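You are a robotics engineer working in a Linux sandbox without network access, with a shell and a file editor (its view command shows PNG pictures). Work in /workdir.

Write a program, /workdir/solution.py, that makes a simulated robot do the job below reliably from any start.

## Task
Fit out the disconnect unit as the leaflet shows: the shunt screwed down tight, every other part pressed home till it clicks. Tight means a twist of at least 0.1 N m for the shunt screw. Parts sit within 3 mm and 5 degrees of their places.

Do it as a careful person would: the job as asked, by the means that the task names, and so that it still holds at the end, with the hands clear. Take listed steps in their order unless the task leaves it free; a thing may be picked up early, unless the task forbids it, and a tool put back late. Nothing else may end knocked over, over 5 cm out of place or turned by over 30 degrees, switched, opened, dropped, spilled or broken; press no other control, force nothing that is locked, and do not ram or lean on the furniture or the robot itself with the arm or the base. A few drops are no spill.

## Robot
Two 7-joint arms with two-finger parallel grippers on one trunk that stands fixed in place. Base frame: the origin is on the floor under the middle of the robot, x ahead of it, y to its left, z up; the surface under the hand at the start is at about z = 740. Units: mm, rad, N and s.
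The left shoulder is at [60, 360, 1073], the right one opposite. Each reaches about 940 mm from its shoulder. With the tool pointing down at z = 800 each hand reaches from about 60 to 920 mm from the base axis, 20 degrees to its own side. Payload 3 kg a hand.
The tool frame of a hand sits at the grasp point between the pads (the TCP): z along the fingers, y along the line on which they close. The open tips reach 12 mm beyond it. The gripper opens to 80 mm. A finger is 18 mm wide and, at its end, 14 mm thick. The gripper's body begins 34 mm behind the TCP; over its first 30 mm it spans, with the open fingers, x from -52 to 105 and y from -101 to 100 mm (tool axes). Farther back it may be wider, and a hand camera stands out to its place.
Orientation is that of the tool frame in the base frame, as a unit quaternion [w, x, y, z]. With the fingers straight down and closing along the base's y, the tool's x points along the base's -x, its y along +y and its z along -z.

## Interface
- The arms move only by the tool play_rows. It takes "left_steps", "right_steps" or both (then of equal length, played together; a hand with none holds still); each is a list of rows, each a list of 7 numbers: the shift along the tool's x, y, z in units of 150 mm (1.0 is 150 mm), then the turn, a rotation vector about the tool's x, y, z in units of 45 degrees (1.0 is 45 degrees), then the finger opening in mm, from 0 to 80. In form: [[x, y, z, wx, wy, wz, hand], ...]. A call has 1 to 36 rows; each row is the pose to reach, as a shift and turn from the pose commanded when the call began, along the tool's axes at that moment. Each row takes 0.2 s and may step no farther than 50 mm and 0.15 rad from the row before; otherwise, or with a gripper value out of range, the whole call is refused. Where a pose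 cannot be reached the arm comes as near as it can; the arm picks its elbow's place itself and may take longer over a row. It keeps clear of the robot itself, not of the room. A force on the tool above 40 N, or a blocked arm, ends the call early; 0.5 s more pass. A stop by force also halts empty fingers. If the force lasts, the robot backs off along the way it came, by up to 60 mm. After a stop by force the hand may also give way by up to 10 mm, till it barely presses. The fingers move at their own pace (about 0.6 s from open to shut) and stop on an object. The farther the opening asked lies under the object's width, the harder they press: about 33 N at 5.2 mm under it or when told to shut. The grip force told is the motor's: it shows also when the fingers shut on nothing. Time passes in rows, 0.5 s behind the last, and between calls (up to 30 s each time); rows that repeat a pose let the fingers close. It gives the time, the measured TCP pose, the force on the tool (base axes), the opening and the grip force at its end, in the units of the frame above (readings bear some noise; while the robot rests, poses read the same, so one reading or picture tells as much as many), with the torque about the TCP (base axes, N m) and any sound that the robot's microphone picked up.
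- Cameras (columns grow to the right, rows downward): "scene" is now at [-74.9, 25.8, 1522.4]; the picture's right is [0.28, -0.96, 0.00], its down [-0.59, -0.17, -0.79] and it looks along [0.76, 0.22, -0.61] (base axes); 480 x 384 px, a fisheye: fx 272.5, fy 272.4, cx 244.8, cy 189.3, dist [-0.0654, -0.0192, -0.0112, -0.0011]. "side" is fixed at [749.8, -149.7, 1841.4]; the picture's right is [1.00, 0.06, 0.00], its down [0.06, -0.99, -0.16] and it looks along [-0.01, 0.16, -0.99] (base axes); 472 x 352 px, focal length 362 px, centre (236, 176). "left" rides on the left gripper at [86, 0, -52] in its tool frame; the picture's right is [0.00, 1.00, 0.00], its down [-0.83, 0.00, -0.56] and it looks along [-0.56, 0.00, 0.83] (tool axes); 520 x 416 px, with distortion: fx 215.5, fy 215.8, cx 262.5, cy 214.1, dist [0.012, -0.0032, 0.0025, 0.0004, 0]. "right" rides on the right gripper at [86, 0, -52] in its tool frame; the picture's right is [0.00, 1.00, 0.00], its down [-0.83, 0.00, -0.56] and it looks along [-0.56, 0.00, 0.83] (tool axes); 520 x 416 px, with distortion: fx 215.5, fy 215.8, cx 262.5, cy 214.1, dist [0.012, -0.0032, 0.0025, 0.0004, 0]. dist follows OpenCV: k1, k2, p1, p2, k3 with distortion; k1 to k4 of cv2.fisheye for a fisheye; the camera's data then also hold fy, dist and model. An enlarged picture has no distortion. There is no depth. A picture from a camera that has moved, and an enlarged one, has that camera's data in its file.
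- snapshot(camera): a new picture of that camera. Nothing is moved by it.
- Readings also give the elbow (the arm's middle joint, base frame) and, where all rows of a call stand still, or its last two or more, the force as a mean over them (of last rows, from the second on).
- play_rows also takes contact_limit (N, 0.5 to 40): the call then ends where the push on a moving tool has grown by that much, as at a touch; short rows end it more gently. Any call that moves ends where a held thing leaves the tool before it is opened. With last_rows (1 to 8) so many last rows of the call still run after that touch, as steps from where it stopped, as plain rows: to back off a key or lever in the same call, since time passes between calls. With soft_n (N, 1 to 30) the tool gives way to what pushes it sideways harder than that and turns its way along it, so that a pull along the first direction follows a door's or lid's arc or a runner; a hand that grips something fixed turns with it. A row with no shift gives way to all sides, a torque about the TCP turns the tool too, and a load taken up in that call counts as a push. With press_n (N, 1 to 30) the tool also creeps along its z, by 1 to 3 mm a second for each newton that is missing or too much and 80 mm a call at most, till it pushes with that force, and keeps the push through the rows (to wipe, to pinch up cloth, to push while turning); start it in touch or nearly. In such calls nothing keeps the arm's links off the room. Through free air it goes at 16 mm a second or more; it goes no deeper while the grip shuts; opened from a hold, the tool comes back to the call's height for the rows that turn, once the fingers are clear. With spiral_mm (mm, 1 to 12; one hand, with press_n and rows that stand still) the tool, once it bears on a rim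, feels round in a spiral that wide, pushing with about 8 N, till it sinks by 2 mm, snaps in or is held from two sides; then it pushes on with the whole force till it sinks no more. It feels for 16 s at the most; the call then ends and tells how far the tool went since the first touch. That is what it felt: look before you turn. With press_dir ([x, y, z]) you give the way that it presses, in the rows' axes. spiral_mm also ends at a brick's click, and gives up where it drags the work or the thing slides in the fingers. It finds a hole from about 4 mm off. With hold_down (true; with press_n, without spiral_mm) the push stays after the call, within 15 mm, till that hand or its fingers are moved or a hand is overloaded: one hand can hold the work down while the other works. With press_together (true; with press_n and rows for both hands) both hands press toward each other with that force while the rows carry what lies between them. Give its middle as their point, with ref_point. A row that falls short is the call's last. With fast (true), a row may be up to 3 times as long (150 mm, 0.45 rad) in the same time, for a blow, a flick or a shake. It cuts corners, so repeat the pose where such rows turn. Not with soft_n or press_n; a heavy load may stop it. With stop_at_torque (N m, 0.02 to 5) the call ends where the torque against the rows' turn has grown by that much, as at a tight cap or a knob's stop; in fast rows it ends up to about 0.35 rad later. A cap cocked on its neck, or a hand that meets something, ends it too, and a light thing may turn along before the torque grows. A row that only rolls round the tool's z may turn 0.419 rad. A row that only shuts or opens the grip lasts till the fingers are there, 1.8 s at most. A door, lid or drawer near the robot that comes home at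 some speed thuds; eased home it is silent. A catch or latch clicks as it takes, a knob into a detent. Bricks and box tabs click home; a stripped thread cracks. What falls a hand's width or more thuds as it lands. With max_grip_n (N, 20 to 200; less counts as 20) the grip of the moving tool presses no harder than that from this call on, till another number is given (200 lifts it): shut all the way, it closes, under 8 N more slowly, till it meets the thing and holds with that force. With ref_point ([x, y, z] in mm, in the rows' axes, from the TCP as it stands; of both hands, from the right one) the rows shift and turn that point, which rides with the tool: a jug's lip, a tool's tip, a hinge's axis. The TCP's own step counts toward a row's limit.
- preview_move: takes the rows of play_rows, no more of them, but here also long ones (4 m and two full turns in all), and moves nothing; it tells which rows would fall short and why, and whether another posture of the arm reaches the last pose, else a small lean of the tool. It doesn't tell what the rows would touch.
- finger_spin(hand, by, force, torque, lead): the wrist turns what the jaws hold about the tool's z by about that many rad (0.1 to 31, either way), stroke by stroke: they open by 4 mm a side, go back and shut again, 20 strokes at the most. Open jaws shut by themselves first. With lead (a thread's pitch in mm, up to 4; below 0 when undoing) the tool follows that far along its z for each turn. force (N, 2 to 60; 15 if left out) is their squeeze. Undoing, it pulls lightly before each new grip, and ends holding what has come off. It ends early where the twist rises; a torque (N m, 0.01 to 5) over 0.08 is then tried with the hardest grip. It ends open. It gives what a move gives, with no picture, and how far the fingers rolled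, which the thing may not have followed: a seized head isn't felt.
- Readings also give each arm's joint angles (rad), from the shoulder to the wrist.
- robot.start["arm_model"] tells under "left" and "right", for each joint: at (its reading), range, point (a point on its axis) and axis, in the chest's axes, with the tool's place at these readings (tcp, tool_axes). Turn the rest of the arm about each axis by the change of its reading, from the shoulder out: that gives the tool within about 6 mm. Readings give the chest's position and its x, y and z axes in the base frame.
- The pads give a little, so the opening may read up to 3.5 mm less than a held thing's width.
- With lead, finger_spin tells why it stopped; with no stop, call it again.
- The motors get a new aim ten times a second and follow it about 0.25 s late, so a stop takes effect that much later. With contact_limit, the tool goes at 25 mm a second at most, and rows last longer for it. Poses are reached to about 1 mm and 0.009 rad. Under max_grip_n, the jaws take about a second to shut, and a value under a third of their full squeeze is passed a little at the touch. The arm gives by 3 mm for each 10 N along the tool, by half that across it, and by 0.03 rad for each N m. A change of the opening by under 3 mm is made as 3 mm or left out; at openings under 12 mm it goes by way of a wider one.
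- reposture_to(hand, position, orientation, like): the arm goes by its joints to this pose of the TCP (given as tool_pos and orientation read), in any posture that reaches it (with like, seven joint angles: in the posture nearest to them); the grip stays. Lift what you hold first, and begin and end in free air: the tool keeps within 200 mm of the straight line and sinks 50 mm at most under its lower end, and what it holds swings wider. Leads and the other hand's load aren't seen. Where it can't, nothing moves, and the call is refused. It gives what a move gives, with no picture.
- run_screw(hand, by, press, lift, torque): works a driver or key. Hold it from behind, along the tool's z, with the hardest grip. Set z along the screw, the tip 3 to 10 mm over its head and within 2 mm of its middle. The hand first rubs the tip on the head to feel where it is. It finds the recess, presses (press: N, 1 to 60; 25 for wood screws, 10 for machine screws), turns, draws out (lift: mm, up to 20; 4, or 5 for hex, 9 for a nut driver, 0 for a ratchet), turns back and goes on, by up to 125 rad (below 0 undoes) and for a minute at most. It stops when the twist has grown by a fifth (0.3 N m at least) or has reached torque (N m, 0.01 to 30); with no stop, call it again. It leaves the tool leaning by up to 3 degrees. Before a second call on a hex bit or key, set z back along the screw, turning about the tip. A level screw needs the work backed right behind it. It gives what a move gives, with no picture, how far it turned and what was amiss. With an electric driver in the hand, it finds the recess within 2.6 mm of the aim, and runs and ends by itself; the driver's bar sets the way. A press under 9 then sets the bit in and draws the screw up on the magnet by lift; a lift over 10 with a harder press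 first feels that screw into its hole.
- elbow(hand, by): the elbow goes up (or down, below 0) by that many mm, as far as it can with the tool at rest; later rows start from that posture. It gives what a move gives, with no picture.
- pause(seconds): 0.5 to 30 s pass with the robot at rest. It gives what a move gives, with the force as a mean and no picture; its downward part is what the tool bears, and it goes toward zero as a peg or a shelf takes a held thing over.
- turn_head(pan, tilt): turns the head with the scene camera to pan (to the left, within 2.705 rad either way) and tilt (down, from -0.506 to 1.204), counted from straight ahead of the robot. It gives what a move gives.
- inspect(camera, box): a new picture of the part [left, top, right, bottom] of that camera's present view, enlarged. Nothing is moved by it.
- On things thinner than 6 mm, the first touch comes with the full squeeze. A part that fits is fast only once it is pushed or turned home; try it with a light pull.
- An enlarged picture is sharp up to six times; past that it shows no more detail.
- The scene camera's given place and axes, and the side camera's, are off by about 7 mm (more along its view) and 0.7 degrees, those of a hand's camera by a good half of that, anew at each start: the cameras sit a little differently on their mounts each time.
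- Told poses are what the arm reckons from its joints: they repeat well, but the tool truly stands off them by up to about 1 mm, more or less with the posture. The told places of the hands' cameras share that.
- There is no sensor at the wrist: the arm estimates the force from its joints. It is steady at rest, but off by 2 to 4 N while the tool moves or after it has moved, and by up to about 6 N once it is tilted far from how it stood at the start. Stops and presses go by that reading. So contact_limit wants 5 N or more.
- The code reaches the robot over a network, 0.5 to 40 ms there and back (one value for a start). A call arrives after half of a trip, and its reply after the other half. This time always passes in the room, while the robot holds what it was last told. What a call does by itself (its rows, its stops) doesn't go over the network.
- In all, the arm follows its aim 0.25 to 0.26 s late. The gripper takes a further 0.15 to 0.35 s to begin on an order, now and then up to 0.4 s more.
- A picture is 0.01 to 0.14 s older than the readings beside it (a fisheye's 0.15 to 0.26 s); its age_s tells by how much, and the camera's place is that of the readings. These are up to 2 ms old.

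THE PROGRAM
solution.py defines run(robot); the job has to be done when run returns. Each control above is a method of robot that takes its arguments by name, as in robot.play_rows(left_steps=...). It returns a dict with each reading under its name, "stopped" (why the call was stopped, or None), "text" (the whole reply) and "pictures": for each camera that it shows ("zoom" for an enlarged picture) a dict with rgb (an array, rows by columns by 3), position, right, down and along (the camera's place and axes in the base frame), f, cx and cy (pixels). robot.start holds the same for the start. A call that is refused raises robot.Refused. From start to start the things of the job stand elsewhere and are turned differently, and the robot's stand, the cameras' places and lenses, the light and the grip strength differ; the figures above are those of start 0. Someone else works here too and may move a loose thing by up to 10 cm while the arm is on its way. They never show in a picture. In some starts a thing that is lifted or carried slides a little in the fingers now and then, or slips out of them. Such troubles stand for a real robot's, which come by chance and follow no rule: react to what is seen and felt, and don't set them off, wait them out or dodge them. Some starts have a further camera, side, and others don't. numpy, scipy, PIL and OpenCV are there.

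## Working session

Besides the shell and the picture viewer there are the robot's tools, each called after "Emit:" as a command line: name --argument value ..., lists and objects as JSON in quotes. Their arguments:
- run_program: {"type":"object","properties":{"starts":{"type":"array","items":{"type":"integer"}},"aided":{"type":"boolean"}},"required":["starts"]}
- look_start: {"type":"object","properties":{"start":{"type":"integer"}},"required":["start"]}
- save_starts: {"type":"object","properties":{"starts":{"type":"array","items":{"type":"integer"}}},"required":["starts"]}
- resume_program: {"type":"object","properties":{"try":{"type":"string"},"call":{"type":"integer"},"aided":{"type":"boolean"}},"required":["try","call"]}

Start 0 reads:
time_s: 0.0
left_tool_pos: [648.6, 180.3, 1096.1]
left_orientation: [0.0, 0.0, 1.0, 0.0]
left_wrist_force: [0.0, 0.0, 0.0]
left_ft_torque: [0.0, 0.0, 0.0]
left_opening: 80.0
left_grip_force: 0.1
left_joint angles: [0.211, 0.188, 0.091, 1.761, -0.019, 1.194, 0.309]
left_elbow: [195.1, 323.0, 1367.9]
right_tool_pos: [598.4, -233.3, 1087.8]
right_orientation: [0.0, 0.001, 1.0, 0.0]
right_wrist_force: [0.0, 0.0, 0.0]
right_ft_torque: [0.0, 0.0, 0.0]
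right_opening: 80.0
right_grip_force: 0.1
right_joint angles: [0.15, 0.003, 0.082, 2.019, 0.0, 1.117, 0.232]
right_elbow: [141.0, -340.9, 1389.1]
chest position: [0.0, 0.1, 1072.9]
chest axes: [[1.0, -0.0004, 0.0], [0.0004, 1.0, 0.0], [0.0, 0.0, 1.0]]
head pan, tilt: [0.281, 0.661]
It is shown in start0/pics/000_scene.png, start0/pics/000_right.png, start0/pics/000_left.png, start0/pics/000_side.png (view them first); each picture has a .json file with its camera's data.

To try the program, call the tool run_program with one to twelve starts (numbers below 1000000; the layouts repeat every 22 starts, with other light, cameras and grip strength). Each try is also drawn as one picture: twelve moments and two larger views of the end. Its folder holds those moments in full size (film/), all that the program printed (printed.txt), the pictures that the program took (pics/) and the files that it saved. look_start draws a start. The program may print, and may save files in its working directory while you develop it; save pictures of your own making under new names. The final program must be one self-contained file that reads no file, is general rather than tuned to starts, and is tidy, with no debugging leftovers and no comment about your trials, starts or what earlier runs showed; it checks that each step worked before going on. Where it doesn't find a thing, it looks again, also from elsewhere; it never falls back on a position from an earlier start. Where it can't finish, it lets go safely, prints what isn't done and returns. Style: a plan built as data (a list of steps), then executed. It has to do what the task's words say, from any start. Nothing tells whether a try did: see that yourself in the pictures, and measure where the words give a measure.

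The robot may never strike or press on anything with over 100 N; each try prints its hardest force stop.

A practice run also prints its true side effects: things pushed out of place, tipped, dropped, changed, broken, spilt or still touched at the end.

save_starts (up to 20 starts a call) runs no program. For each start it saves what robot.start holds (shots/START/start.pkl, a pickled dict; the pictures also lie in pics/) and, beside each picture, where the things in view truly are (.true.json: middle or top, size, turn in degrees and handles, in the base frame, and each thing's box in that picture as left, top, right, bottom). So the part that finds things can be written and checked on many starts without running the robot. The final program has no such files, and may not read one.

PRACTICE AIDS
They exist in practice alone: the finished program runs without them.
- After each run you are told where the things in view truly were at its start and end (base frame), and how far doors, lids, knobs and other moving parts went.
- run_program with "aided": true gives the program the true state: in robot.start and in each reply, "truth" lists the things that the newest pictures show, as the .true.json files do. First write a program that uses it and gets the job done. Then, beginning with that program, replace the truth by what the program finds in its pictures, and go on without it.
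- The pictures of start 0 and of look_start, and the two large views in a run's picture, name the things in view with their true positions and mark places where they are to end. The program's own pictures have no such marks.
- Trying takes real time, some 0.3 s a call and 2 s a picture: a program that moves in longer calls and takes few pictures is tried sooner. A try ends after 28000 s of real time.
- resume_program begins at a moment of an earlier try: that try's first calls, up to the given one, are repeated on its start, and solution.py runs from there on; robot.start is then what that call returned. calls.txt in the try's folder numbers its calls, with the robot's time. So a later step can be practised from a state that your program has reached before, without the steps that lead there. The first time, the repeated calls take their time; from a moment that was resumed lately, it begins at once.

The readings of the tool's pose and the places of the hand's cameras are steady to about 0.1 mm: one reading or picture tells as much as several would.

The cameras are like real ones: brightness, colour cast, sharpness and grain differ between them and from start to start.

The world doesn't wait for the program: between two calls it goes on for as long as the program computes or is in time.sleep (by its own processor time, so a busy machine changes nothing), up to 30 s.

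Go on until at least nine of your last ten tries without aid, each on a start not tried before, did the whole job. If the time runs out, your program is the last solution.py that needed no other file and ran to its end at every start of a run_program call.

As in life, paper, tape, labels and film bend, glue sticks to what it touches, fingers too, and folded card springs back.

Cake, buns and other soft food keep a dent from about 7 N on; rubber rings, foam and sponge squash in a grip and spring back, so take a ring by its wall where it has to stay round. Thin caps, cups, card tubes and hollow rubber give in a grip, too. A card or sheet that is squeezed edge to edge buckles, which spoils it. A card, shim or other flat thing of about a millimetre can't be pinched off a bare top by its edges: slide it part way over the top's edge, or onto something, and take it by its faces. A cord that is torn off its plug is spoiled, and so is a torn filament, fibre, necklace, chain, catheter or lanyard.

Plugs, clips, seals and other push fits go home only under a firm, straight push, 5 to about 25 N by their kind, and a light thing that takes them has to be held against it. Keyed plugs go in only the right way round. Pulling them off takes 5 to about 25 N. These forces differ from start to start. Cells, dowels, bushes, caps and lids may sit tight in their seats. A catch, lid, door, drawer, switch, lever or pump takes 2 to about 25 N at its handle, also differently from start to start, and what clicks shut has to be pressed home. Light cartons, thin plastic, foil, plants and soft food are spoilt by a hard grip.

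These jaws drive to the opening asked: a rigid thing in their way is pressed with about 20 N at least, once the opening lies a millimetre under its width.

```bash
cd /workdir; ls -laR . | head -50; cat start0/pics/*.json | head -150; nproc; free -g; python3 -c "import cv2, scipy, numpy; print(cv2.__version__, scipy.__version__, numpy.__version__)"; python3 --version
```

```text
.:
total 16
drwxr-xr-x  4 agent agent 4096 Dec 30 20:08 .
drwxr-xr-x 22 root  root  4096 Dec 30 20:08 ..
drwxr-xr-x  2 agent agent 4096 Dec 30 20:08 pics
drwxr-xr-x  3 agent agent 4096 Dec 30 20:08 start0

./pics:
total 8
drwxr-xr-x 2 agent agent 4096 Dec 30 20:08 .
drwxr-xr-x 4 agent agent 4096 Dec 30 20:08 ..

./start0:
total 12
drwxr-xr-x 3 agent agent 4096 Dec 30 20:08 .
drwxr-xr-x 4 agent agent 4096 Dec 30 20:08 ..
drwxr-xr-x 2 agent agent 4096 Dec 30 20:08 pics

./start0/pics:
total 1176
drwxr-xr-x 2 agent agent   4096 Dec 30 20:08 .
drwxr-xr-x 3 agent agent   4096 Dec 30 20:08 ..
-rw-r--r-- 1 agent agent    270 Jan  1  1970 000_left.json
-rw-r--r-- 1 agent agent 295249 Jan  1  1970 000_left.png
-rw-r--r-- 1 agent agent    268 Jan  1  1970 000_right.json
-rw-r--r-- 1 agent agent 296016 Jan  1  1970 000_right.png
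-rw-r--r-- 1 agent agent    274 Jan  1  1970 000_scene.json
-rw-r--r-- 1 agent agent 308307 Jan  1  1970 000_scene.png
-rw-r--r-- 1 agent agent    196 Jan  1  1970 000_side.json
-rw-r--r-- 1 agent agent 267315 Jan  1  1970 000_side.png
{"position": [562.8, 179.6, 1147.2], "right": [-0.0008, 1.0, 0.0007], "down": [0.8276, 0.0003, 0.5613], "along": [0.5613, 0.0011, -0.8276], "f": 215.5, "cx": 262.5, "cy": 214.1, "fy": 215.8, "dist": [0.012, -0.0032, 0.0025, 0.0004, 0], "model": "radial", "age_s": 0.125}{"position": [512.5, -234.4, 1139.9], "right": [0.0006, 1.0, 0.0005], "down": [0.8274, -0.0008, 0.5616], "along": [0.5616, 0.0, -0.8274], "f": 215.5, "cx": 262.5, "cy": 214.1, "fy": 215.8, "dist": [0.012, -0.0032, 0.0025, 0.0004, 0], "model": "radial", "age_s": 0.121}{"position": [-74.9, 25.8, 1522.4], "right": [0.2776, -0.9607, 0.0], "down": [-0.5901, -0.1705, -0.7891], "along": [0.7581, 0.2191, -0.6143], "f": 272.5, "cx": 244.8, "cy": 189.3, "fy": 272.4, "dist": [-0.0654, -0.0192, -0.0112, -0.0011], "model": "fisheye", "age_s": 0.202}{"position": [749.8, -149.7, 1841.4], "right": [0.9984, 0.0566, 0.0], "down": [0.0559, -0.9852, -0.1619], "along": [-0.0092, 0.1616, -0.9868], "f": 362.0, "cx": 236.0, "cy": 176.0, "age_s": 0.111}2
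               total        used        free      shared  buff/cache   available
Mem:               3           0           3           0           0           3
Swap:              0           0           0
4.12.0 1.16.1 2.3.5
Python 3.13.15
```

View /workdir/start0/pics/000_scene.png

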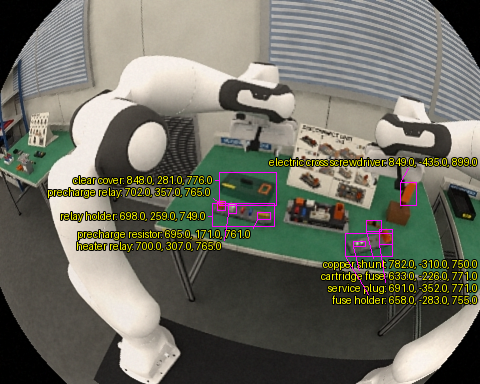

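View /workdir/start0/pics/000_right.png

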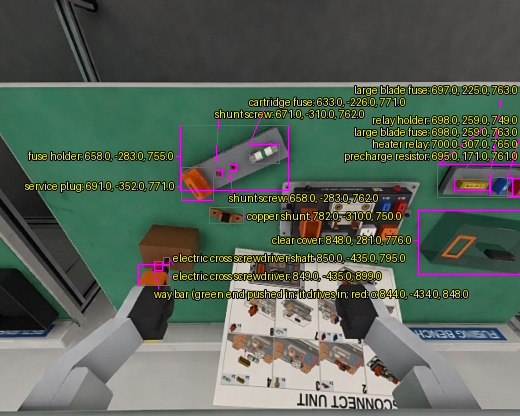

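View /workdir/start0/pics/000_left.png

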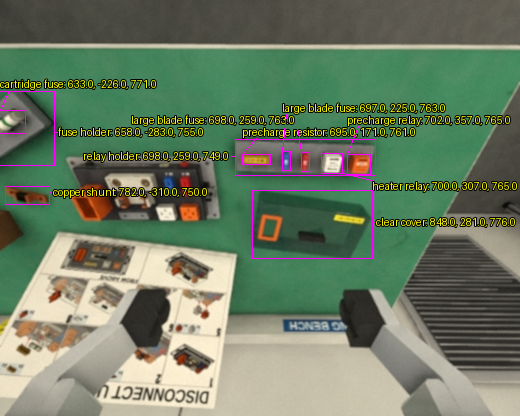

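View /workdir/start0/pics/000_side.png

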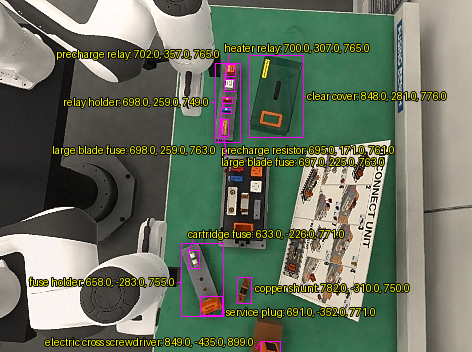

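Emit:
save_starts --starts '[0,1,2,3,4,5,6,7,8,9,10,11,12,13,14,15,16,17,18,19]'

```text
shots/0: start.pkl, pics/000_scene.true.json, pics/000_right.true.json, pics/000_left.true.json, pics/000_side.true.json
shots/1: start.pkl, pics/000_scene.true.json, pics/000_right.true.json, pics/000_left.true.json, pics/000_side.true.json
shots/2: start.pkl, pics/000_scene.true.json, pics/000_right.true.json, pics/000_left.true.json, pics/000_side.true.json
shots/3: start.pkl, pics/000_scene.true.json, pics/000_right.true.json, pics/000_left.true.json, pics/000_side.true.json
shots/4: start.pkl, pics/000_scene.true.json, pics/000_right.true.json, pics/000_left.true.json, pics/000_side.true.json
shots/5: start.pkl, pics/000_scene.true.json, pics/000_right.true.json, pics/000_left.true.json, pics/000_side.true.json
shots/6: start.pkl, pics/000_scene.true.json, pics/000_right.true.json, pics/000_left.true.json, pics/000_side.true.json
shots/7: start.pkl, pics/000_scene.true.json, pics/000_right.true.json, pics/000_left.true.json, pics/000_side.true.json
shots/8: start.pkl, pics/000_scene.true.json, pics/000_right.true.json, pics/000_left.true.json, pics/000_side.true.json
shots/9: start.pkl, pics/000_scene.true.json, pics/000_right.true.json, pics/000_left.true.json, pics/000_side.true.json
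shots/10: start.pkl, pics/000_scene.true.json, pics/000_right.true.json, pics/000_left.true.json, pics/000_side.true.json
shots/11: start.pkl, pics/000_scene.true.json, pics/000_right.true.json, pics/000_left.true.json, pics/000_side.true.json
shots/12: start.pkl, pics/000_scene.true.json, pics/000_right.true.json, pics/000_left.true.json, pics/000_side.true.json
shots/13: start.pkl, pics/000_scene.true.json, pics/000_right.true.json, pics/000_left.true.json, pics/000_side.true.json
shots/14: start.pkl, pics/000_scene.true.json, pics/000_right.true.json, pics/000_left.true.json, pics/000_side.true.json
shots/15: start.pkl, pics/000_scene.true.json, pics/000_right.true.json, pics/000_left.true.json, pics/000_side.true.json
shots/16: start.pkl, pics/000_scene.true.json, pics/000_right.true.json, pics/000_left.true.json, pics/000_side.true.json
shots/17: start.pkl, pics/000_scene.true.json, pics/000_right.true.json, pics/000_left.true.json, pics/000_side.true.json
shots/18: start.pkl, pics/000_scene.true.json, pics/000_right.true.json, pics/000_left.true.json, pics/000_side.true.json
shots/19: start.pkl, pics/000_scene.true.json, pics/000_right.true.json, pics/000_left.true.json, pics/000_side.true.json
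```

```bash
cd /workdir; ls -R shots | head -40; ls pics | head
```

```text
shots:
0
1
10
11
12
13
14
15
16
17
18
19
2
3
4
5
6
7
8
9

shots/0:
pics
start.pkl

shots/0/pics:
000_left.json
000_left.png
000_left.true.json
000_right.json
000_right.png
000_right.true.json
000_scene.json
000_scene.png
000_scene.true.json
000_side.json
000_side.png
000_side.true.json
```

```bash
cd /workdir; cat shots/0/pics/000_right.true.json; echo; python3 -c "
import pickle
d=pickle.load(open('shots/0/start.pkl','rb'))
for k,v in d.items():
    if k=='pictures':
        for c,p in v.items(): print(c,{a:(b if a!='rgb' else b.shape) for a,b in p.items()})
    else: print(k,':',v)
"
```

```text
{"time_s": 0.0, "things": [{"name": "copper shunt", "centre": [782.0, -310.0, 750.0], "size": [72.0, 18.0, 19.0], "yaw": -106.0, "tilt": 0, "foot_top_z": [740.0, 759.0], "box": [209, 207, 243, 223]}, {"name": "shunt screw", "centre": [658.0, -283.0, 762.0], "size": [11.0, 11.0, 16.0], "yaw": -65.0, "tilt": 0, "foot_top_z": [754.0, 770.0], "box": [229, 164, 236, 170]}, {"name": "shunt screw", "centre": [671.0, -310.0, 762.0], "size": [11.0, 11.0, 16.0], "yaw": -65.0, "tilt": 0, "foot_top_z": [754.0, 770.0], "box": [215, 170, 222, 177]}, {"name": "cartridge fuse", "centre": [633.0, -226.0, 771.0], "size": [51.0, 14.0, 14.0], "yaw": -65.0, "tilt": 5, "foot_top_z": [763.0, 779.0], "box": [249, 144, 279, 163]}, {"name": "precharge resistor", "centre": [695.0, 171.0, 761.0], "size": [50.0, 14.0, 23.0], "yaw": -92.0, "tilt": 0, "foot_top_z": [750.0, 773.0], "box": [454, 179, 489, 190]}, {"name": "precharge relay", "centre": [702.0, 357.0, 765.0], "size": [28.0, 28.0, 36.0], "yaw": -92.0, "tilt": 0, "foot_top_z": [747.0, 783.0]}, {"name": "heater relay", "centre": [700.0, 307.0, 765.0], "size": [28.0, 28.0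, 36.0], "yaw": -92.0, "tilt": 0, "foot_top_z": [747.0, 783.0], "box": [526, 181, 534, 195]}, {"name": "large blade fuse", "centre": [698.0, 259.0, 763.0], "size": [9.0, 29.0, 29.0], "yaw": -92.0, "tilt": 0, "foot_top_z": [748.0, 777.0], "box": [507, 178, 531, 196]}, {"name": "large blade fuse", "centre": [697.0, 225.0, 763.0], "size": [9.0, 29.0, 29.0], "yaw": -92.0, "tilt": 0, "foot_top_z": [748.0, 777.0], "box": [490, 177, 512, 195]}, {"name": "clear cover", "centre": [848.0, 281.0, 776.0], "size": [230.0, 120.0, 72.0], "yaw": -99.0, "tilt": 0, "foot_top_z": [740.0, 812.0], "box": [418, 210, 535, 274]}, {"name": "service plug", "centre": [691.0, -352.0, 771.0], "size": [34.0, 56.0, 54.0], "yaw": -65.0, "tilt": 0, "foot_top_z": [744.0, 797.0], "box": [181, 167, 213, 200]}, {"name": "fuse holder", "centre": [658.0, -283.0, 755.0], "size": [200.0, 56.0, 30.0], "yaw": -65.0, "tilt": 0, "foot_top_z": [740.0, 770.0], "box": [180, 125, 288, 190]}, {"name": "relay holder", "centre": [698.0, 259.0, 749.0], "size": [250.0, 56.0, 18.0], "yaw": -92.0, "tilt": 0, "foot_top_z": [740.0, 758.0], "box": [437, 164, 534, 197]}, {"name": "electric cross screwdriver", "centre": [849.0, -435.0, 899.0], "size": [42.0, 42.0, 134.0], "yaw": -97.0, "tilt": 0, "foot_top_z": [832.0, 966.0], "box": [138, 264, 169, 285]}, {"name": "way bar (green end pushed in: it drives in; red: o", "centre": [844.0, -434.0, 848.0], "moves": "slides", "axis": [-0.99, 0.12, -0.01], "now": 5.0, "shut_open": [-5.0, 5.0], "box": [154, 261, 162, 270]}, {"name": "electric cross screwdriver shaft", "centre": [850.0, -435.0, 795.0], "moves": "turns", "axis": [-0.01, 0.0, 1.0], "pivot": [850.0, -435.0, 746.0], "now": -0.0, "shut_open": [0.0, 360.0], "box": [163, 257, 169, 265]}]}
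stopped : None
text : time_s: 0.0
left_tool_pos: [648.6, 180.3, 1096.1]
left_orientation: [0.0, 0.0, 1.0, 0.0]
left_wrist_force: [0.0, 0.0, 0.0]
left_ft_torque: [0.0, 0.0, 0.0]
left_opening: 80.0
left_grip_force: 0.1
left_joint angles: [0.211, 0.188, 0.091, 1.761, -0.019, 1.194, 0.309]
left_elbow: [195.1, 323.0, 1367.9]
right_tool_pos: [598.4, -233.3, 1087.8]
right_orientation: [0.0, 0.001, 1.0, 0.0]
right_wrist_force: [0.0, 0.0, 0.0]
right_ft_torque: [0.0, 0.0, 0.0]
right_opening: 80.0
right_grip_force: 0.1
right_joint angles: [0.15, 0.003, 0.082, 2.019, 0.0, 1.117, 0.232]
right_elbow: [141.0, -340.9, 1389.1]
chest position: [0.0, 0.1, 1072.9]
chest axes: [[1.0, -0.0004, 0.0], [0.0004, 1.0, 0.0], [0.0, 0.0, 1.0]]
head pan, tilt: [0.281, 0.661]
time_s : 0.0
left_tool_pos : [648.6, 180.3, 1096.1]
left_orientation : [0.0, 0.0, 1.0, 0.0]
left_wrist_force : [0.0, 0.0, 0.0]
left_ft_torque : [0.0, 0.0, 0.0]
left_opening : 80.0
left_grip_force : 0.1
left_joint angles : [0.211, 0.188, 0.091, 1.761, -0.019, 1.194, 0.309]
left_elbow : [195.1, 323.0, 1367.9]
right_tool_pos : [598.4, -233.3, 1087.8]
right_orientation : [0.0, 0.001, 1.0, 0.0]
right_wrist_force : [0.0, 0.0, 0.0]
right_ft_torque : [0.0, 0.0, 0.0]
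right_opening : 80.0
right_grip_force : 0.1
right_joint angles : [0.15, 0.003, 0.082, 2.019, 0.0, 1.117, 0.232]
right_elbow : [141.0, -340.9, 1389.1]
chest position : [0.0, 0.1, 1072.9]
chest axes : [[1.0, -0.0004, 0.0], [0.0004, 1.0, 0.0], [0.0, 0.0, 1.0]]
head pan, tilt : [0.281, 0.661]
scene {'position': array([ -74.9,   25.8, 1522.4]), 'right': array([ 0.2776, -0.9607,  0.    ]), 'down': array([-0.5901, -0.1705, -0.7891]), 'along': array([ 0.7581,  0.2191, -0.6143]), 'f': 272.5, 'cx': 244.8, 'cy': 189.3, 'fy': 272.4, 'dist': array([-0.0654, -0.0192, -0.0112, -0.0011]), 'model': 'fisheye', 'age_s': 0.202, 'rgb': (384, 480, 3)}
right {'position': array([ 512.5, -234.4, 1139.9]), 'right': array([6.e-04, 1.e+00, 5.e-04]), 'down': array([ 8.274e-01, -8.000e-04,  5.616e-01]), 'along': array([ 0.5616,  0.    , -0.8274]), 'f': 215.5, 'cx': 262.5, 'cy': 214.1, 'fy': 215.8, 'dist': array([ 0.012 , -0.0032,  0.0025,  0.0004,  0.    ]), 'model': 'radial', 'age_s': 0.121, 'rgb': (416, 520, 3)}
left {'position': array([ 562.8,  179.6, 1147.2]), 'right': array([-8.e-04,  1.e+00,  7.e-04]), 'down': array([8.276e-01, 3.000e-04, 5.613e-01]), 'along': array([ 0.5613,  0.0011, -0.8276]), 'f': 215.5, 'cx': 262.5, 'cy': 214.1, 'fy': 215.8, 'dist': array([ 0.012 , -0.0032,  0.0025,  0.0004,  0.    ]), 'model': 'radial', 'age_s': 0.125, 'rgb': (416, 520, 3)}
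side {'position': array([ 749.8, -149.7, 1841.4]), 'right': array([0.9984, 0.0566, 0.    ]), 'down': array([ 0.0559, -0.9852, -0.1619]), 'along': array([-0.0092,  0.1616, -0.9868]), 'f': 362.0, 'cx': 236.0, 'cy': 176.0, 'age_s': 0.111, 'rgb': (352, 472, 3)}
arm_model : {'left': {'at': [0.21153, 0.18832, 0.09111, 1.76104, -0.0185, 1.19328, 0.30892], 'range': [[-2.86234, 2.86234], [-1.72788, 1.72788], [-2.86234, 2.86234], [0.10472, 3.03687], [-2.86234, 2.86234], [-0.57596, 3.12414], [-3.64774, 2.07694]], 'point': [[60.0, 360.0, 0.0], [60.0, 360.0, 0.0], [117.8, 347.6, 310.4], [195.2, 323.3, 295.0], [564.8, 207.4, 230.1], [564.8, 207.4, 230.1], [648.6, 180.8, 123.1]], 'axis': [[0.0, 0.0, -1.0], [0.2099, 0.9777, 0.0], [-0.183, 0.0393, -0.9823], [0.2965, 0.9549, -0.017], [-0.8858, 0.2816, 0.3688], [0.3031, 0.953, 0.0002], [0.0002, -0.0003, 1.0]], 'slides': [False, False, False, False, False, False, False], 'tcp': [648.6, 180.8, 23.1], 'tool_axes': [[-1.0, -0.001, 0.0002], [-0.001, 1.0, 0.0003], [-0.0002, 0.0003, -1.0]]}, 'right': {'at': [0.1501, 0.00419, 0.08133, 2.01952, -0.00052, 1.11753, 0.23213], 'range': [[-2.86234, 2.86234], [-1.72788, 1.72788], [-2.86234, 2.86234], [0.10472, 3.03687], [-2.86234, 2.86234], [-0.57596, 3.12414], [-3.64774, 2.07694]], 'point': [[60.0, -360.0, 0.0], [60.0, -360.0, 0.0], [61.3, -359.8, 316.0], [141.6, -340.9, 315.7], [512.8, -253.4, 221.9], [512.8, -253.4, 221.9], [598.5, -233.2, 114.9]], 'axis': [[0.0, 0.0, 1.0], [-0.1495, 0.9888, 0.0], [0.0041, 0.0006, 1.0], [-0.2293, 0.9734, 0.0003], [0.8753, 0.2063, -0.4375], [-0.2295, 0.9733, -0.0001], [0.0004, 0.0, -1.0]], 'slides': [False, False, False, False, False, False, False], 'tcp': [598.6, -233.2, 14.9], 'tool_axes': [[-1.0, 0.0006, -0.0004], [0.0006, 1.0, 0.0], [0.0004, 0.0, -1.0]]}}
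```

Emit:
save_starts --starts '[20,21,22,23,24,25,26,27,28,29,30,31,32,33,34,35,36,37,38,39]'

```text
shots/20: start.pkl, pics/000_scene.true.json, pics/000_right.true.json, pics/000_left.true.json, pics/000_side.true.json
shots/21: start.pkl, pics/000_scene.true.json, pics/000_right.true.json, pics/000_left.true.json, pics/000_side.true.json
shots/22: start.pkl, pics/000_scene.true.json, pics/000_right.true.json, pics/000_left.true.json, pics/000_side.true.json
shots/23: start.pkl, pics/000_scene.true.json, pics/000_right.true.json, pics/000_left.true.json, pics/000_side.true.json
shots/24: start.pkl, pics/000_scene.true.json, pics/000_right.true.json, pics/000_left.true.json, pics/000_side.true.json
shots/25: start.pkl, pics/000_scene.true.json, pics/000_right.true.json, pics/000_left.true.json, pics/000_side.true.json
shots/26: start.pkl, pics/000_scene.true.json, pics/000_right.true.json, pics/000_left.true.json, pics/000_side.true.json
shots/27: start.pkl, pics/000_scene.true.json, pics/000_right.true.json, pics/000_left.true.json, pics/000_side.true.json
shots/28: start.pkl, pics/000_scene.true.json, pics/000_right.true.json, pics/000_left.true.json, pics/000_side.true.json
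shots/29: start.pkl, pics/000_scene.true.json, pics/000_right.true.json, pics/000_left.true.json, pics/000_side.true.json
shots/30: start.pkl, pics/000_scene.true.json, pics/000_right.true.json, pics/000_left.true.json, pics/000_side.true.json
shots/31: start.pkl, pics/000_scene.true.json, pics/000_right.true.json, pics/000_left.true.json, pics/000_side.true.json
shots/32: start.pkl, pics/000_scene.true.json, pics/000_right.true.json, pics/000_left.true.json, pics/000_side.true.json
shots/33: start.pkl, pics/000_scene.true.json, pics/000_right.true.json, pics/000_left.true.json, pics/000_side.true.json
shots/34: start.pkl, pics/000_scene.true.json, pics/000_right.true.json, pics/000_left.true.json, pics/000_side.true.json
shots/35: start.pkl, pics/000_scene.true.json, pics/000_right.true.json, pics/000_left.true.json, pics/000_side.true.json
shots/36: start.pkl, pics/000_scene.true.json, pics/000_right.true.json, pics/000_left.true.json, pics/000_side.true.json
shots/37: start.pkl, pics/000_scene.true.json, pics/000_right.true.json, pics/000_left.true.json, pics/000_side.true.json
shots/38: start.pkl, pics/000_scene.true.json, pics/000_right.true.json, pics/000_left.true.json, pics/000_side.true.json
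shots/39: start.pkl, pics/000_scene.true.json, pics/000_right.true.json, pics/000_left.true.json, pics/000_side.true.json
```

```bash
cd /workdir; mkdir -p dev view; cat > dev/summ.py <<'E'
import json,glob,pickle,numpy as np
for s in range(24):
    d=pickle.load(open(f'shots/{s}/start.pkl','rb'))
    th={}
    for f in glob.glob(f'shots/{s}/pics/*.true.json'):
        for t in json.load(open(f))['things']:
            th[(t['name'],tuple(t['centre']))]=t
    print('==',s,list(d['pictures']),d['left_tool_pos'],d['right_tool_pos'],d['chest position'],d['chest axes'][0])
    for k in sorted(th):
        t=th[k]; print('   ',t['name'][:30],t['centre'],t.get('size'),t.get('yaw'),t.get('tilt'),t.get('foot_top_z'),t.get('now',''))
E
python3 dev/summ.py | head -110
```

```text
== 0 ['scene', 'right', 'left', 'side'] [648.6, 180.3, 1096.1] [598.4, -233.3, 1087.8] [0.0, 0.1, 1072.9] [1.0, -0.0004, 0.0]
    cartridge fuse [633.0, -226.0, 771.0] [51.0, 14.0, 14.0] -65.0 5 [763.0, 779.0] 
    clear cover [848.0, 281.0, 776.0] [230.0, 120.0, 72.0] -99.0 0 [740.0, 812.0] 
    copper shunt [782.0, -310.0, 750.0] [72.0, 18.0, 19.0] -106.0 0 [740.0, 759.0] 
    electric cross screwdriver [849.0, -435.0, 899.0] [42.0, 42.0, 134.0] -97.0 0 [832.0, 966.0] 
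    electric cross screwdriver sha [850.0, -435.0, 795.0] None None None None -0.0
    fuse holder [658.0, -283.0, 755.0] [200.0, 56.0, 30.0] -65.0 0 [740.0, 770.0] 
    heater relay [700.0, 307.0, 765.0] [28.0, 28.0, 36.0] -92.0 0 [747.0, 783.0] 
    large blade fuse [697.0, 225.0, 763.0] [9.0, 29.0, 29.0] -92.0 0 [748.0, 777.0] 
    large blade fuse [698.0, 259.0, 763.0] [9.0, 29.0, 29.0] -92.0 0 [748.0, 777.0] 
    precharge relay [702.0, 357.0, 765.0] [28.0, 28.0, 36.0] -92.0 0 [747.0, 783.0] 
    precharge resistor [695.0, 171.0, 761.0] [50.0, 14.0, 23.0] -92.0 0 [750.0, 773.0] 
    relay holder [698.0, 259.0, 749.0] [250.0, 56.0, 18.0] -92.0 0 [740.0, 758.0] 
    service plug [691.0, -352.0, 771.0] [34.0, 56.0, 54.0] -65.0 0 [744.0, 797.0] 
    shunt screw [658.0, -283.0, 762.0] [11.0, 11.0, 16.0] -65.0 0 [754.0, 770.0] 
    shunt screw [671.0, -310.0, 762.0] [11.0, 11.0, 16.0] -65.0 0 [754.0, 770.0] 
    way bar (green end pushed in:  [844.0, -434.0, 848.0] None None None None 5.0
== 1 ['scene', 'right', 'left', 'side'] [623.0, 273.4, 1093.0] [563.9, -356.0, 1068.9] [0.0, 0.2, 1073.2] [1.0, 0.0, 0.0]
    cartridge fuse [653.0, -181.0, 771.0] [51.0, 14.0, 14.0] -70.0 5 [763.0, 779.0] 
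    clear cover [858.0, 218.0, 776.0] [230.0, 120.0, 72.0] -93.0 0 [740.0, 812.0] 
    copper shunt [848.0, -209.0, 750.0] [72.0, 18.0, 19.0] -114.0 0 [740.0, 759.0] 
    electric cross screwdriver [943.0, -366.0, 899.0] [42.0, 42.0, 134.0] -54.0 0 [832.0, 966.0] 
    fuse holder [673.0, -239.0, 755.0] [200.0, 56.0, 30.0] -70.0 0 [740.0, 770.0] 
    heater relay [655.0, 240.0, 765.0] [28.0, 28.0, 36.0] -90.0 0 [747.0, 783.0] 
    large blade fuse [655.0, 158.0, 763.0] [9.0, 29.0, 29.0] -90.0 0 [748.0, 777.0] 
    large blade fuse [655.0, 192.0, 763.0] [9.0, 29.0, 29.0] -90.0 0 [748.0, 777.0] 
    precharge relay [654.0, 290.0, 765.0] [28.0, 28.0, 36.0] -90.0 0 [747.0, 783.0] 
    precharge resistor [655.0, 104.0, 761.0] [50.0, 14.0, 23.0] -90.0 0 [750.0, 773.0] 
    relay holder [655.0, 192.0, 749.0] [250.0, 56.0, 18.0] -90.0 0 [740.0, 758.0] 
    service plug [699.0, -311.0, 771.0] [34.0, 56.0, 54.0] -70.0 0 [744.0, 797.0] 
    shunt screw [673.0, -239.0, 762.0] [11.0, 11.0, 16.0] -70.0 0 [754.0, 770.0] 
    shunt screw [684.0, -267.0, 762.0] [11.0, 11.0, 16.0] -70.0 0 [754.0, 770.0] 
    way bar (green end pushed in:  [939.0, -368.0, 848.0] None None None None 5.0
== 2 ['scene', 'right', 'left', 'side'] [593.5, 182.6, 1057.4] [560.9, -254.6, 1010.3] [-0.0, 0.0, 1073.0] [1.0, -0.0004, 0.0]
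    cartridge fuse [626.0, -237.0, 771.0] [51.0, 14.0, 14.0] -74.0 5 [763.0, 779.0] 
    clear cover [832.0, 270.0, 776.0] [230.0, 120.0, 72.0] -91.0 0 [740.0, 812.0] 
    copper shunt [886.0, -204.0, 750.0] [72.0, 18.0, 19.0] -103.0 0 [740.0, 759.0] 
    electric cross screwdriver [851.0, -426.0, 899.0] [42.0, 42.0, 134.0] -84.0 0 [832.0, 966.0] 
    fuse holder [643.0, -297.0, 755.0] [200.0, 56.0, 30.0] -74.0 0 [740.0, 770.0] 
    heater relay [663.0, 302.0, 765.0] [28.0, 28.0, 36.0] -74.0 0 [747.0, 783.0] 
    large blade fuse [676.0, 255.0, 763.0] [9.0, 29.0, 29.0] -74.0 0 [748.0, 777.0] 
    large blade fuse [685.0, 223.0, 763.0] [9.0, 29.0, 29.0] -74.0 0 [748.0, 777.0] 
    precharge relay [650.0, 350.0, 765.0] [28.0, 28.0, 36.0] -74.0 0 [747.0, 783.0] 
    precharge resistor [700.0, 171.0, 761.0] [50.0, 14.0, 23.0] -74.0 0 [750.0, 773.0] 
    relay holder [676.0, 255.0, 749.0] [250.0, 56.0, 18.0] -74.0 0 [740.0, 758.0] 
    service plug [664.0, -370.0, 771.0] [34.0, 56.0, 54.0] -74.0 0 [744.0, 797.0] 
    shunt screw [643.0, -297.0, 762.0] [11.0, 11.0, 16.0] -74.0 0 [754.0, 770.0] 
    shunt screw [651.0, -326.0, 762.0] [11.0, 11.0, 16.0] -74.0 0 [754.0, 770.0] 
    tool block [852.0, -425.0, 775.0] [105.0, 70.0, 70.0] -84.0 0 [740.0, 810.0] 
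== 3 ['scene', 'right', 'left', 'side'] [532.4, 237.0, 1031.9] [505.9, -270.6, 1060.3] [0.1, 0.1, 1072.9] [1.0, -0.0004, 0.0]
    cartridge fuse [751.0, -300.0, 771.0] [51.0, 14.0, 14.0] -92.0 5 [763.0, 779.0] 
    clear cover [888.0, 248.0, 776.0] [230.0, 120.0, 72.0] -88.0 0 [740.0, 812.0] 
    copper shunt [902.0, -275.0, 750.0] [72.0, 18.0, 19.0] -111.0 0 [740.0, 759.0] 
    electric cross screwdriver [859.0, -423.0, 899.0] [42.0, 42.0, 134.0] -54.0 0 [832.0, 966.0] 
    fuse holder [748.0, -362.0, 755.0] [200.0, 56.0, 30.0] -92.0 0 [740.0, 770.0] 
    heater relay [637.0, 324.0, 765.0] [28.0, 28.0, 36.0] -65.0 0 [747.0, 783.0] 
    large blade fuse [657.0, 280.0, 763.0] [9.0, 29.0, 29.0] -65.0 0 [748.0, 777.0] 
    large blade fuse [671.0, 249.0, 763.0] [9.0, 29.0, 29.0] -65.0 0 [748.0, 777.0] 
    precharge relay [616.0, 369.0, 765.0] [28.0, 28.0, 36.0] -65.0 0 [747.0, 783.0] 
    precharge resistor [693.0, 200.0, 761.0] [50.0, 14.0, 23.0] -65.0 0 [750.0, 773.0] 
    relay holder [657.0, 280.0, 749.0] [250.0, 56.0, 18.0] -65.0 0 [740.0, 758.0] 
    service plug [745.0, -438.0, 771.0] [34.0, 56.0, 54.0] -92.0 0 [744.0, 797.0] 
    shunt screw [747.0, -392.0, 762.0] [11.0, 11.0, 16.0] -92.0 0 [754.0, 770.0] 
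    shunt screw [748.0, -362.0, 762.0] [11.0, 11.0, 16.0] -92.0 0 [754.0, 770.0] 
== 4 ['scene', 'right', 'left', 'side'] [589.9, 198.0, 1084.4] [603.0, -312.9, 1046.4] [0.1, 0.0, 1073.0] [1.0, -0.0004, 0.0]
    cartridge fuse [763.0, -270.0, 771.0] [51.0, 14.0, 14.0] -86.0 5 [763.0, 779.0] 
    clear cover [851.0, 300.0, 776.0] [230.0, 120.0, 72.0] -88.0 0 [740.0, 812.0] 
    copper shunt [887.0, -227.0, 750.0] [72.0, 18.0, 19.0] -101.0 0 [740.0, 759.0] 
    electric cross screwdriver [912.0, -335.0, 899.0] [42.0, 42.0, 134.0] -91.0 0 [832.0, 966.0] 
    electric cross screwdriver sha [912.0, -335.0, 795.0] None None None None -0.0
    fuse holder [767.0, -332.0, 755.0] [200.0, 56.0, 30.0] -86.0 0 [740.0, 770.0] 
    heater relay [698.0, 287.0, 765.0] [28.0, 28.0, 36.0] -94.0 0 [747.0, 783.0] 
    large blade fuse [692.0, 206.0, 763.0] [9.0, 29.0, 29.0] -94.0 0 [748.0, 777.0] 
    large blade fuse [694.0, 240.0, 763.0] [9.0, 29.0, 29.0] -94.0 0 [748.0, 777.0] 
    precharge relay [701.0, 337.0, 765.0] [28.0, 28.0, 36.0] -94.0 0 [747.0, 783.0] 
    precharge resistor [688.0, 152.0, 761.0] [50.0, 14.0, 23.0] -94.0 0 [750.0, 773.0] 
    relay holder [694.0, 240.0, 749.0] [250.0, 56.0, 18.0] -94.0 0 [740.0, 758.0] 
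    service plug [772.0, -408.0, 771.0] [34.0, 56.0, 54.0] -86.0 0 [744.0, 797.0] 
    shunt screw [767.0, -332.0, 762.0] [11.0, 11.0, 16.0] -86.0 0 [754.0, 770.0] 
    shunt screw [769.0, -362.0, 762.0] [11.0, 11.0, 16.0] -86.0 0 [754.0, 770.0] 
    way bar (green end pushed in:  [907.0, -335.0, 848.0] None None None None 5.0
== 5 ['scene', 'right', 'left', 'side'] [611.9, 248.9, 1063.1] [602.2, -334.9, 1035.4] [-0.0, 0.0, 1072.9] [1.0, 0.0, 0.0]
    cartridge fuse [687.0, -294.0, 771.0] [51.0, 14.0, 14.0] -99.0 5 [763.0, 779.0] 
    clear cover [794.0, 302.0, 776.0] [230.0, 120.0, 72.0] -77.0 0 [740.0, 812.0] 
    copper shunt [808.0, -282.0, 750.0] [72.0, 18.0, 19.0] -95.0 0 [740.0, 759.0] 
    electric cross screwdriver [957.0, -360.0, 899.0] [42.0, 42.0, 134.0] -91.0 0 [832.0, 966.0] 
    electric cross screwdriver sha [958.0, -360.0, 795.0] None None None None -0.0
    fuse holder [676.0, -355.0, 755.0] [200.0, 56.0, 30.0] -99.0 0 [740.0, 770.0] 
    heater relay [644.0, 320.0, 765.0] [28.0, 28.0, 36.0] -93.0 0 [747.0, 783.0] 
    large blade fuse [640.0, 238.0, 763.0] [9.0, 29.0, 29.0] -93.0 0 [748.0, 777.0] 
    large blade fuse [641.0, 272.0, 763.0] [9.0, 29.0, 29.0] -93.0 0 [748.0, 777.0] 
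    precharge relay [646.0, 370.0, 765.0] [28.0, 28.0, 36.0] -93.0 0 [747.0, 783.0] 
    precharge resistor [637.0, 184.0, 761.0] [50.0, 14.0, 23.0] -93.0 0 [750.0, 773.0] 
    relay holder [641.0, 272.0, 749.0] [250.0, 56.0, 18.0] -93.0 0 [740.0, 758.0] 
    service plug [664.0, -430.0, 771.0] [34.0, 56.0, 54.0] -99.0 0 [744.0, 797.0] 
    shunt screw [671.0, -385.0, 762.0] [11.0, 11.0, 16.0] -99.0 0 [754.0, 770.0] 
    shunt screw [676.0, -355.0, 762.0] [11.0, 11.0, 16.0] -99.0 0 [754.0, 770.0] 
    way bar (green end pushed in:  [952.0, -360.0, 848.0] None None None None 5.0
== 6 ['scene', 'right', 'left', 'side'] [650.0, 127.0, 1084.3] [601.5, -297.9, 1064.0] [0.1, 0.1, 1073.1] [1.0, -0.0004, 0.0]
    cartridge fuse [688.0, -288.0, 771.0] [51.0, 14.0, 14.0] -95.0 5 [763.0, 779.0] 
    clear cover [849.0, 289.0, 776.0] [230.0, 120.0, 72.0] -81.0 0 [740.0, 812.0] 
    copper shunt [850.0, -256.0, 750.0] [72.0, 18.0, 19.0] -92.0 0 [740.0, 759.0] 
    electric cross screwdriver [935.0, -354.0, 899.0] [42.0, 42.0, 134.0] -94.0 0 [832.0, 966.0] 
    electric cross screwdriver sha [935.0, -354.0, 795.0] None None None None -0.0
    fuse holder [682.0, -349.0, 755.0] [200.0, 56.0, 30.0] -95.0 0 [740.0, 770.0] 
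    heater relay [680.0, 193.0, 765.0] [28.0, 28.0, 36.0] -122.0 0 [747.0, 783.0] 
    large blade fuse [636.0, 123.0, 763.0] [9.0, 29.0, 29.0] -122.0 0 [748.0, 777.0] 
    large blade fuse [654.0, 152.0, 763.0] [9.0, 29.0, 29.0] -122.0 0 [748.0, 777.0] 
    precharge relay [706.0, 235.0, 765.0] [28.0, 28.0, 36.0] -122.0 0 [747.0, 783.0] 
    precharge resistor [607.0, 78.0, 761.0] [50.0, 14.0, 23.0] -122.0 0 [750.0, 773.0] Traceback (most recent call last):
  File "/workdir/dev/summ.py", line 10, in <module>
    t=th[k]; print('   ',t['name'][:30],t['centre'],t.get('size'),t.get('yaw'),t.get('tilt'),t.get('foot_top_z'),t.get('now',''))
             ~~~~~^^^^^^^^^^^^^^^^^^^^^^^^^^^^^^^^^^^^^^^^^^^^^^^^^^^^^^^^^^^^^^^^^^^^^^^^^^^^^^^^^^^^^^^^^^^^^^^^^^^^^^^^^^^^^^^
BrokenPipeError: [Errno 32] Broken pipe
```

```bash
cd /workdir; cat > dev/mont.py <<'E'
import sys,cv2,numpy as np
def mont(files,out,cols=3,scale=1):
    ims=[cv2.imread(f) if isinstance(f,str) else f for f in files]
    ims=[cv2.resize(i,None,fx=scale,fy=scale,interpolation=cv2.INTER_CUBIC if scale>1 else cv2.INTER_AREA) for i in ims if i is not None]
    h=max(i.shape[0] for i in ims); w=max(i.shape[1] for i in ims)
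    rows=(len(ims)+cols-1)//cols
    M=np.zeros((rows*h,cols*w,3),np.uint8)
    for k,i in enumerate(ims):
        M[k//cols*h:k//cols*h+i.shape[0],k%cols*w:k%cols*w+i.shape[1]]=i
    cv2.imwrite(out,M)
if __name__=='__main__':
    mont(sys.argv[4:],sys.argv[1],int(sys.argv[2]),float(sys.argv[3]))
E
python3 dev/mont.py view/m1.png 4 1 $(for i in 0 1 2 3 4 5 6 7 8 9 10 11; do echo shots/$i/pics/000_scene.png; done)
```

```text
(no output)
```

View /workdir/view/m1.png

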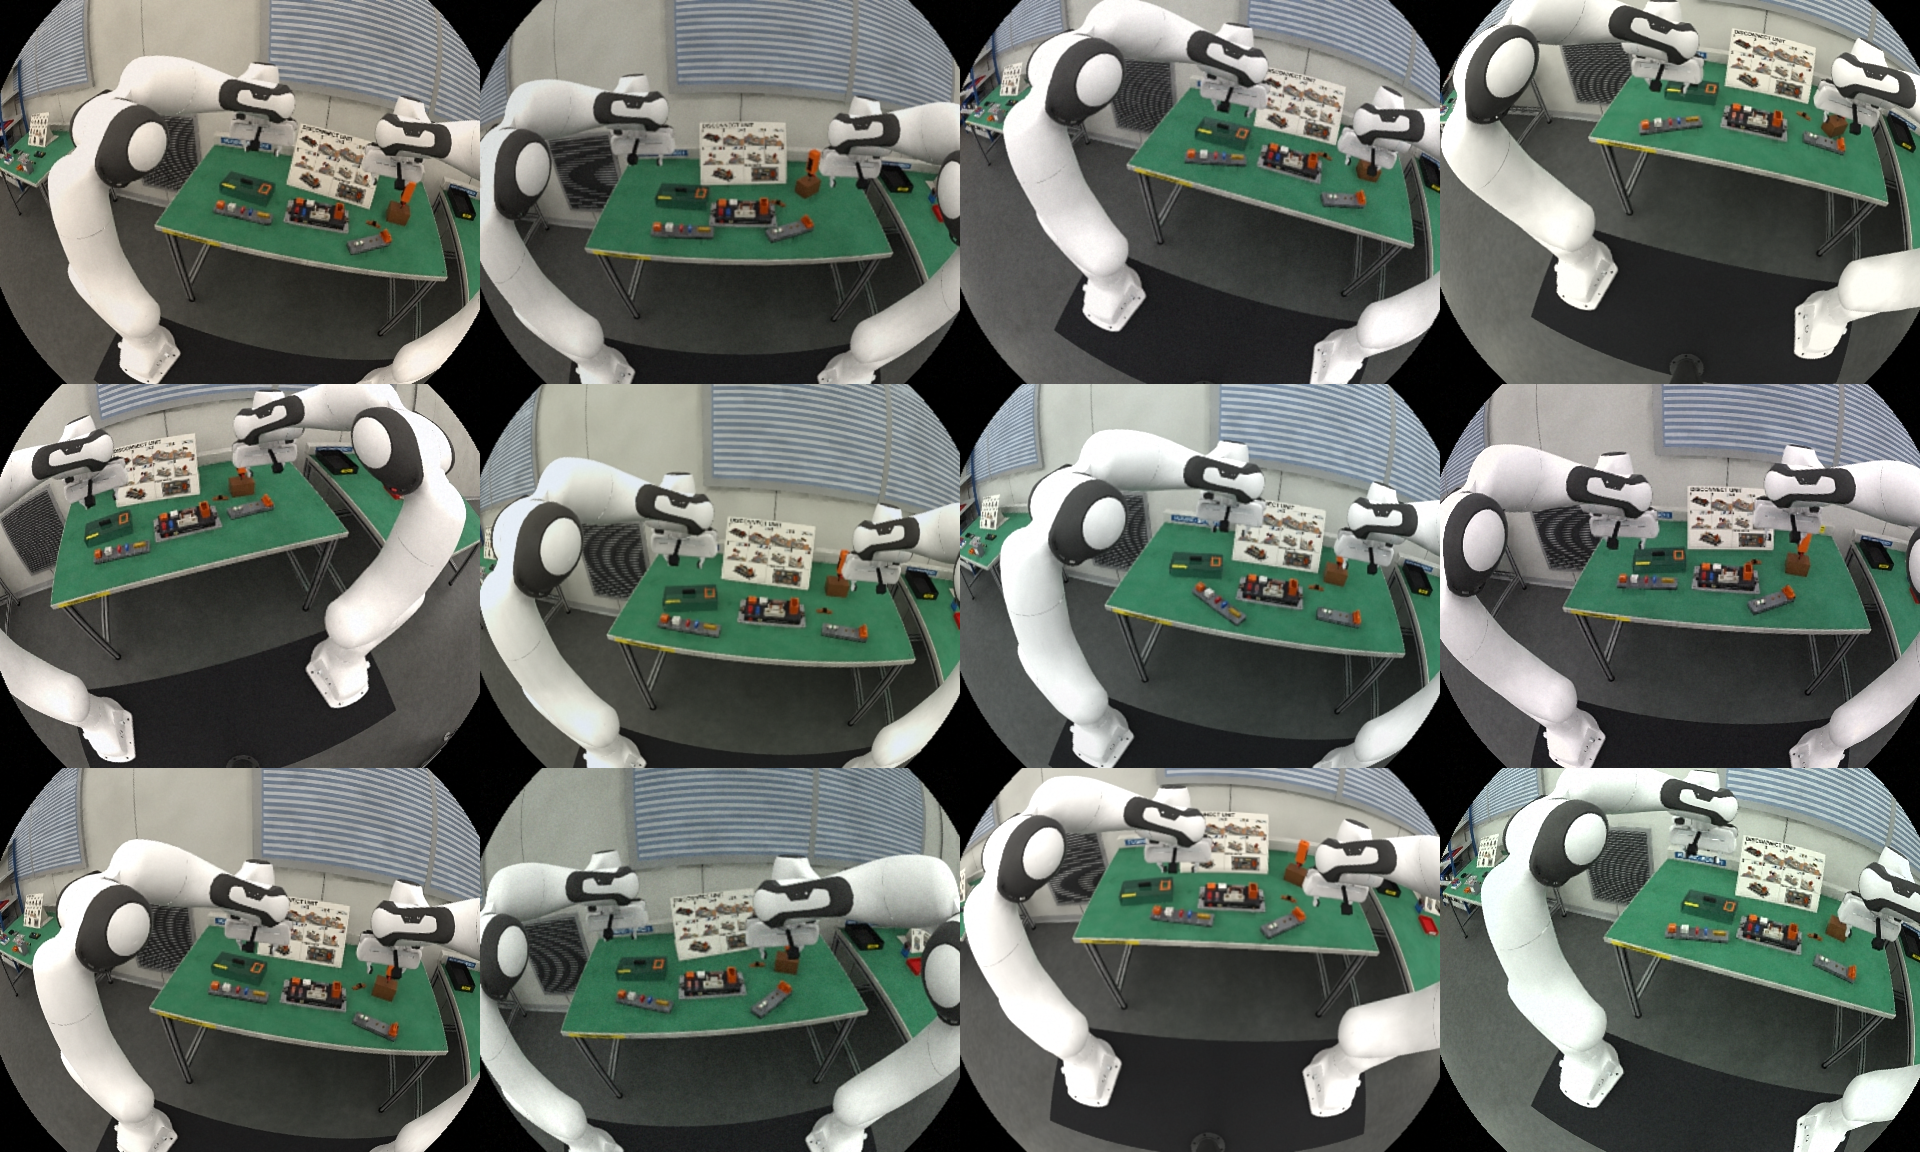

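```bash
cd /workdir; cat > solution.py <<'E'
import numpy as np, cv2
def save(n,r):
    p=r['pictures']['zoom']; print(n,{k:(v if k!='rgb' else v.shape) for k,v in p.items()})
    cv2.imwrite(n+'.png',p['rgb'][:,:,::-1])
def run(robot):
    save('leaf_all',robot.inspect(camera='scene',box=[212,110,316,194]))
    save('leaf_r',robot.inspect(camera='right',box=[290,250,520,416]))
    save('leaf_s',robot.inspect(camera='side',box=[270,100,420,300]))
    print(robot.start.get('truth'))
E
```

```text
(no output)
```

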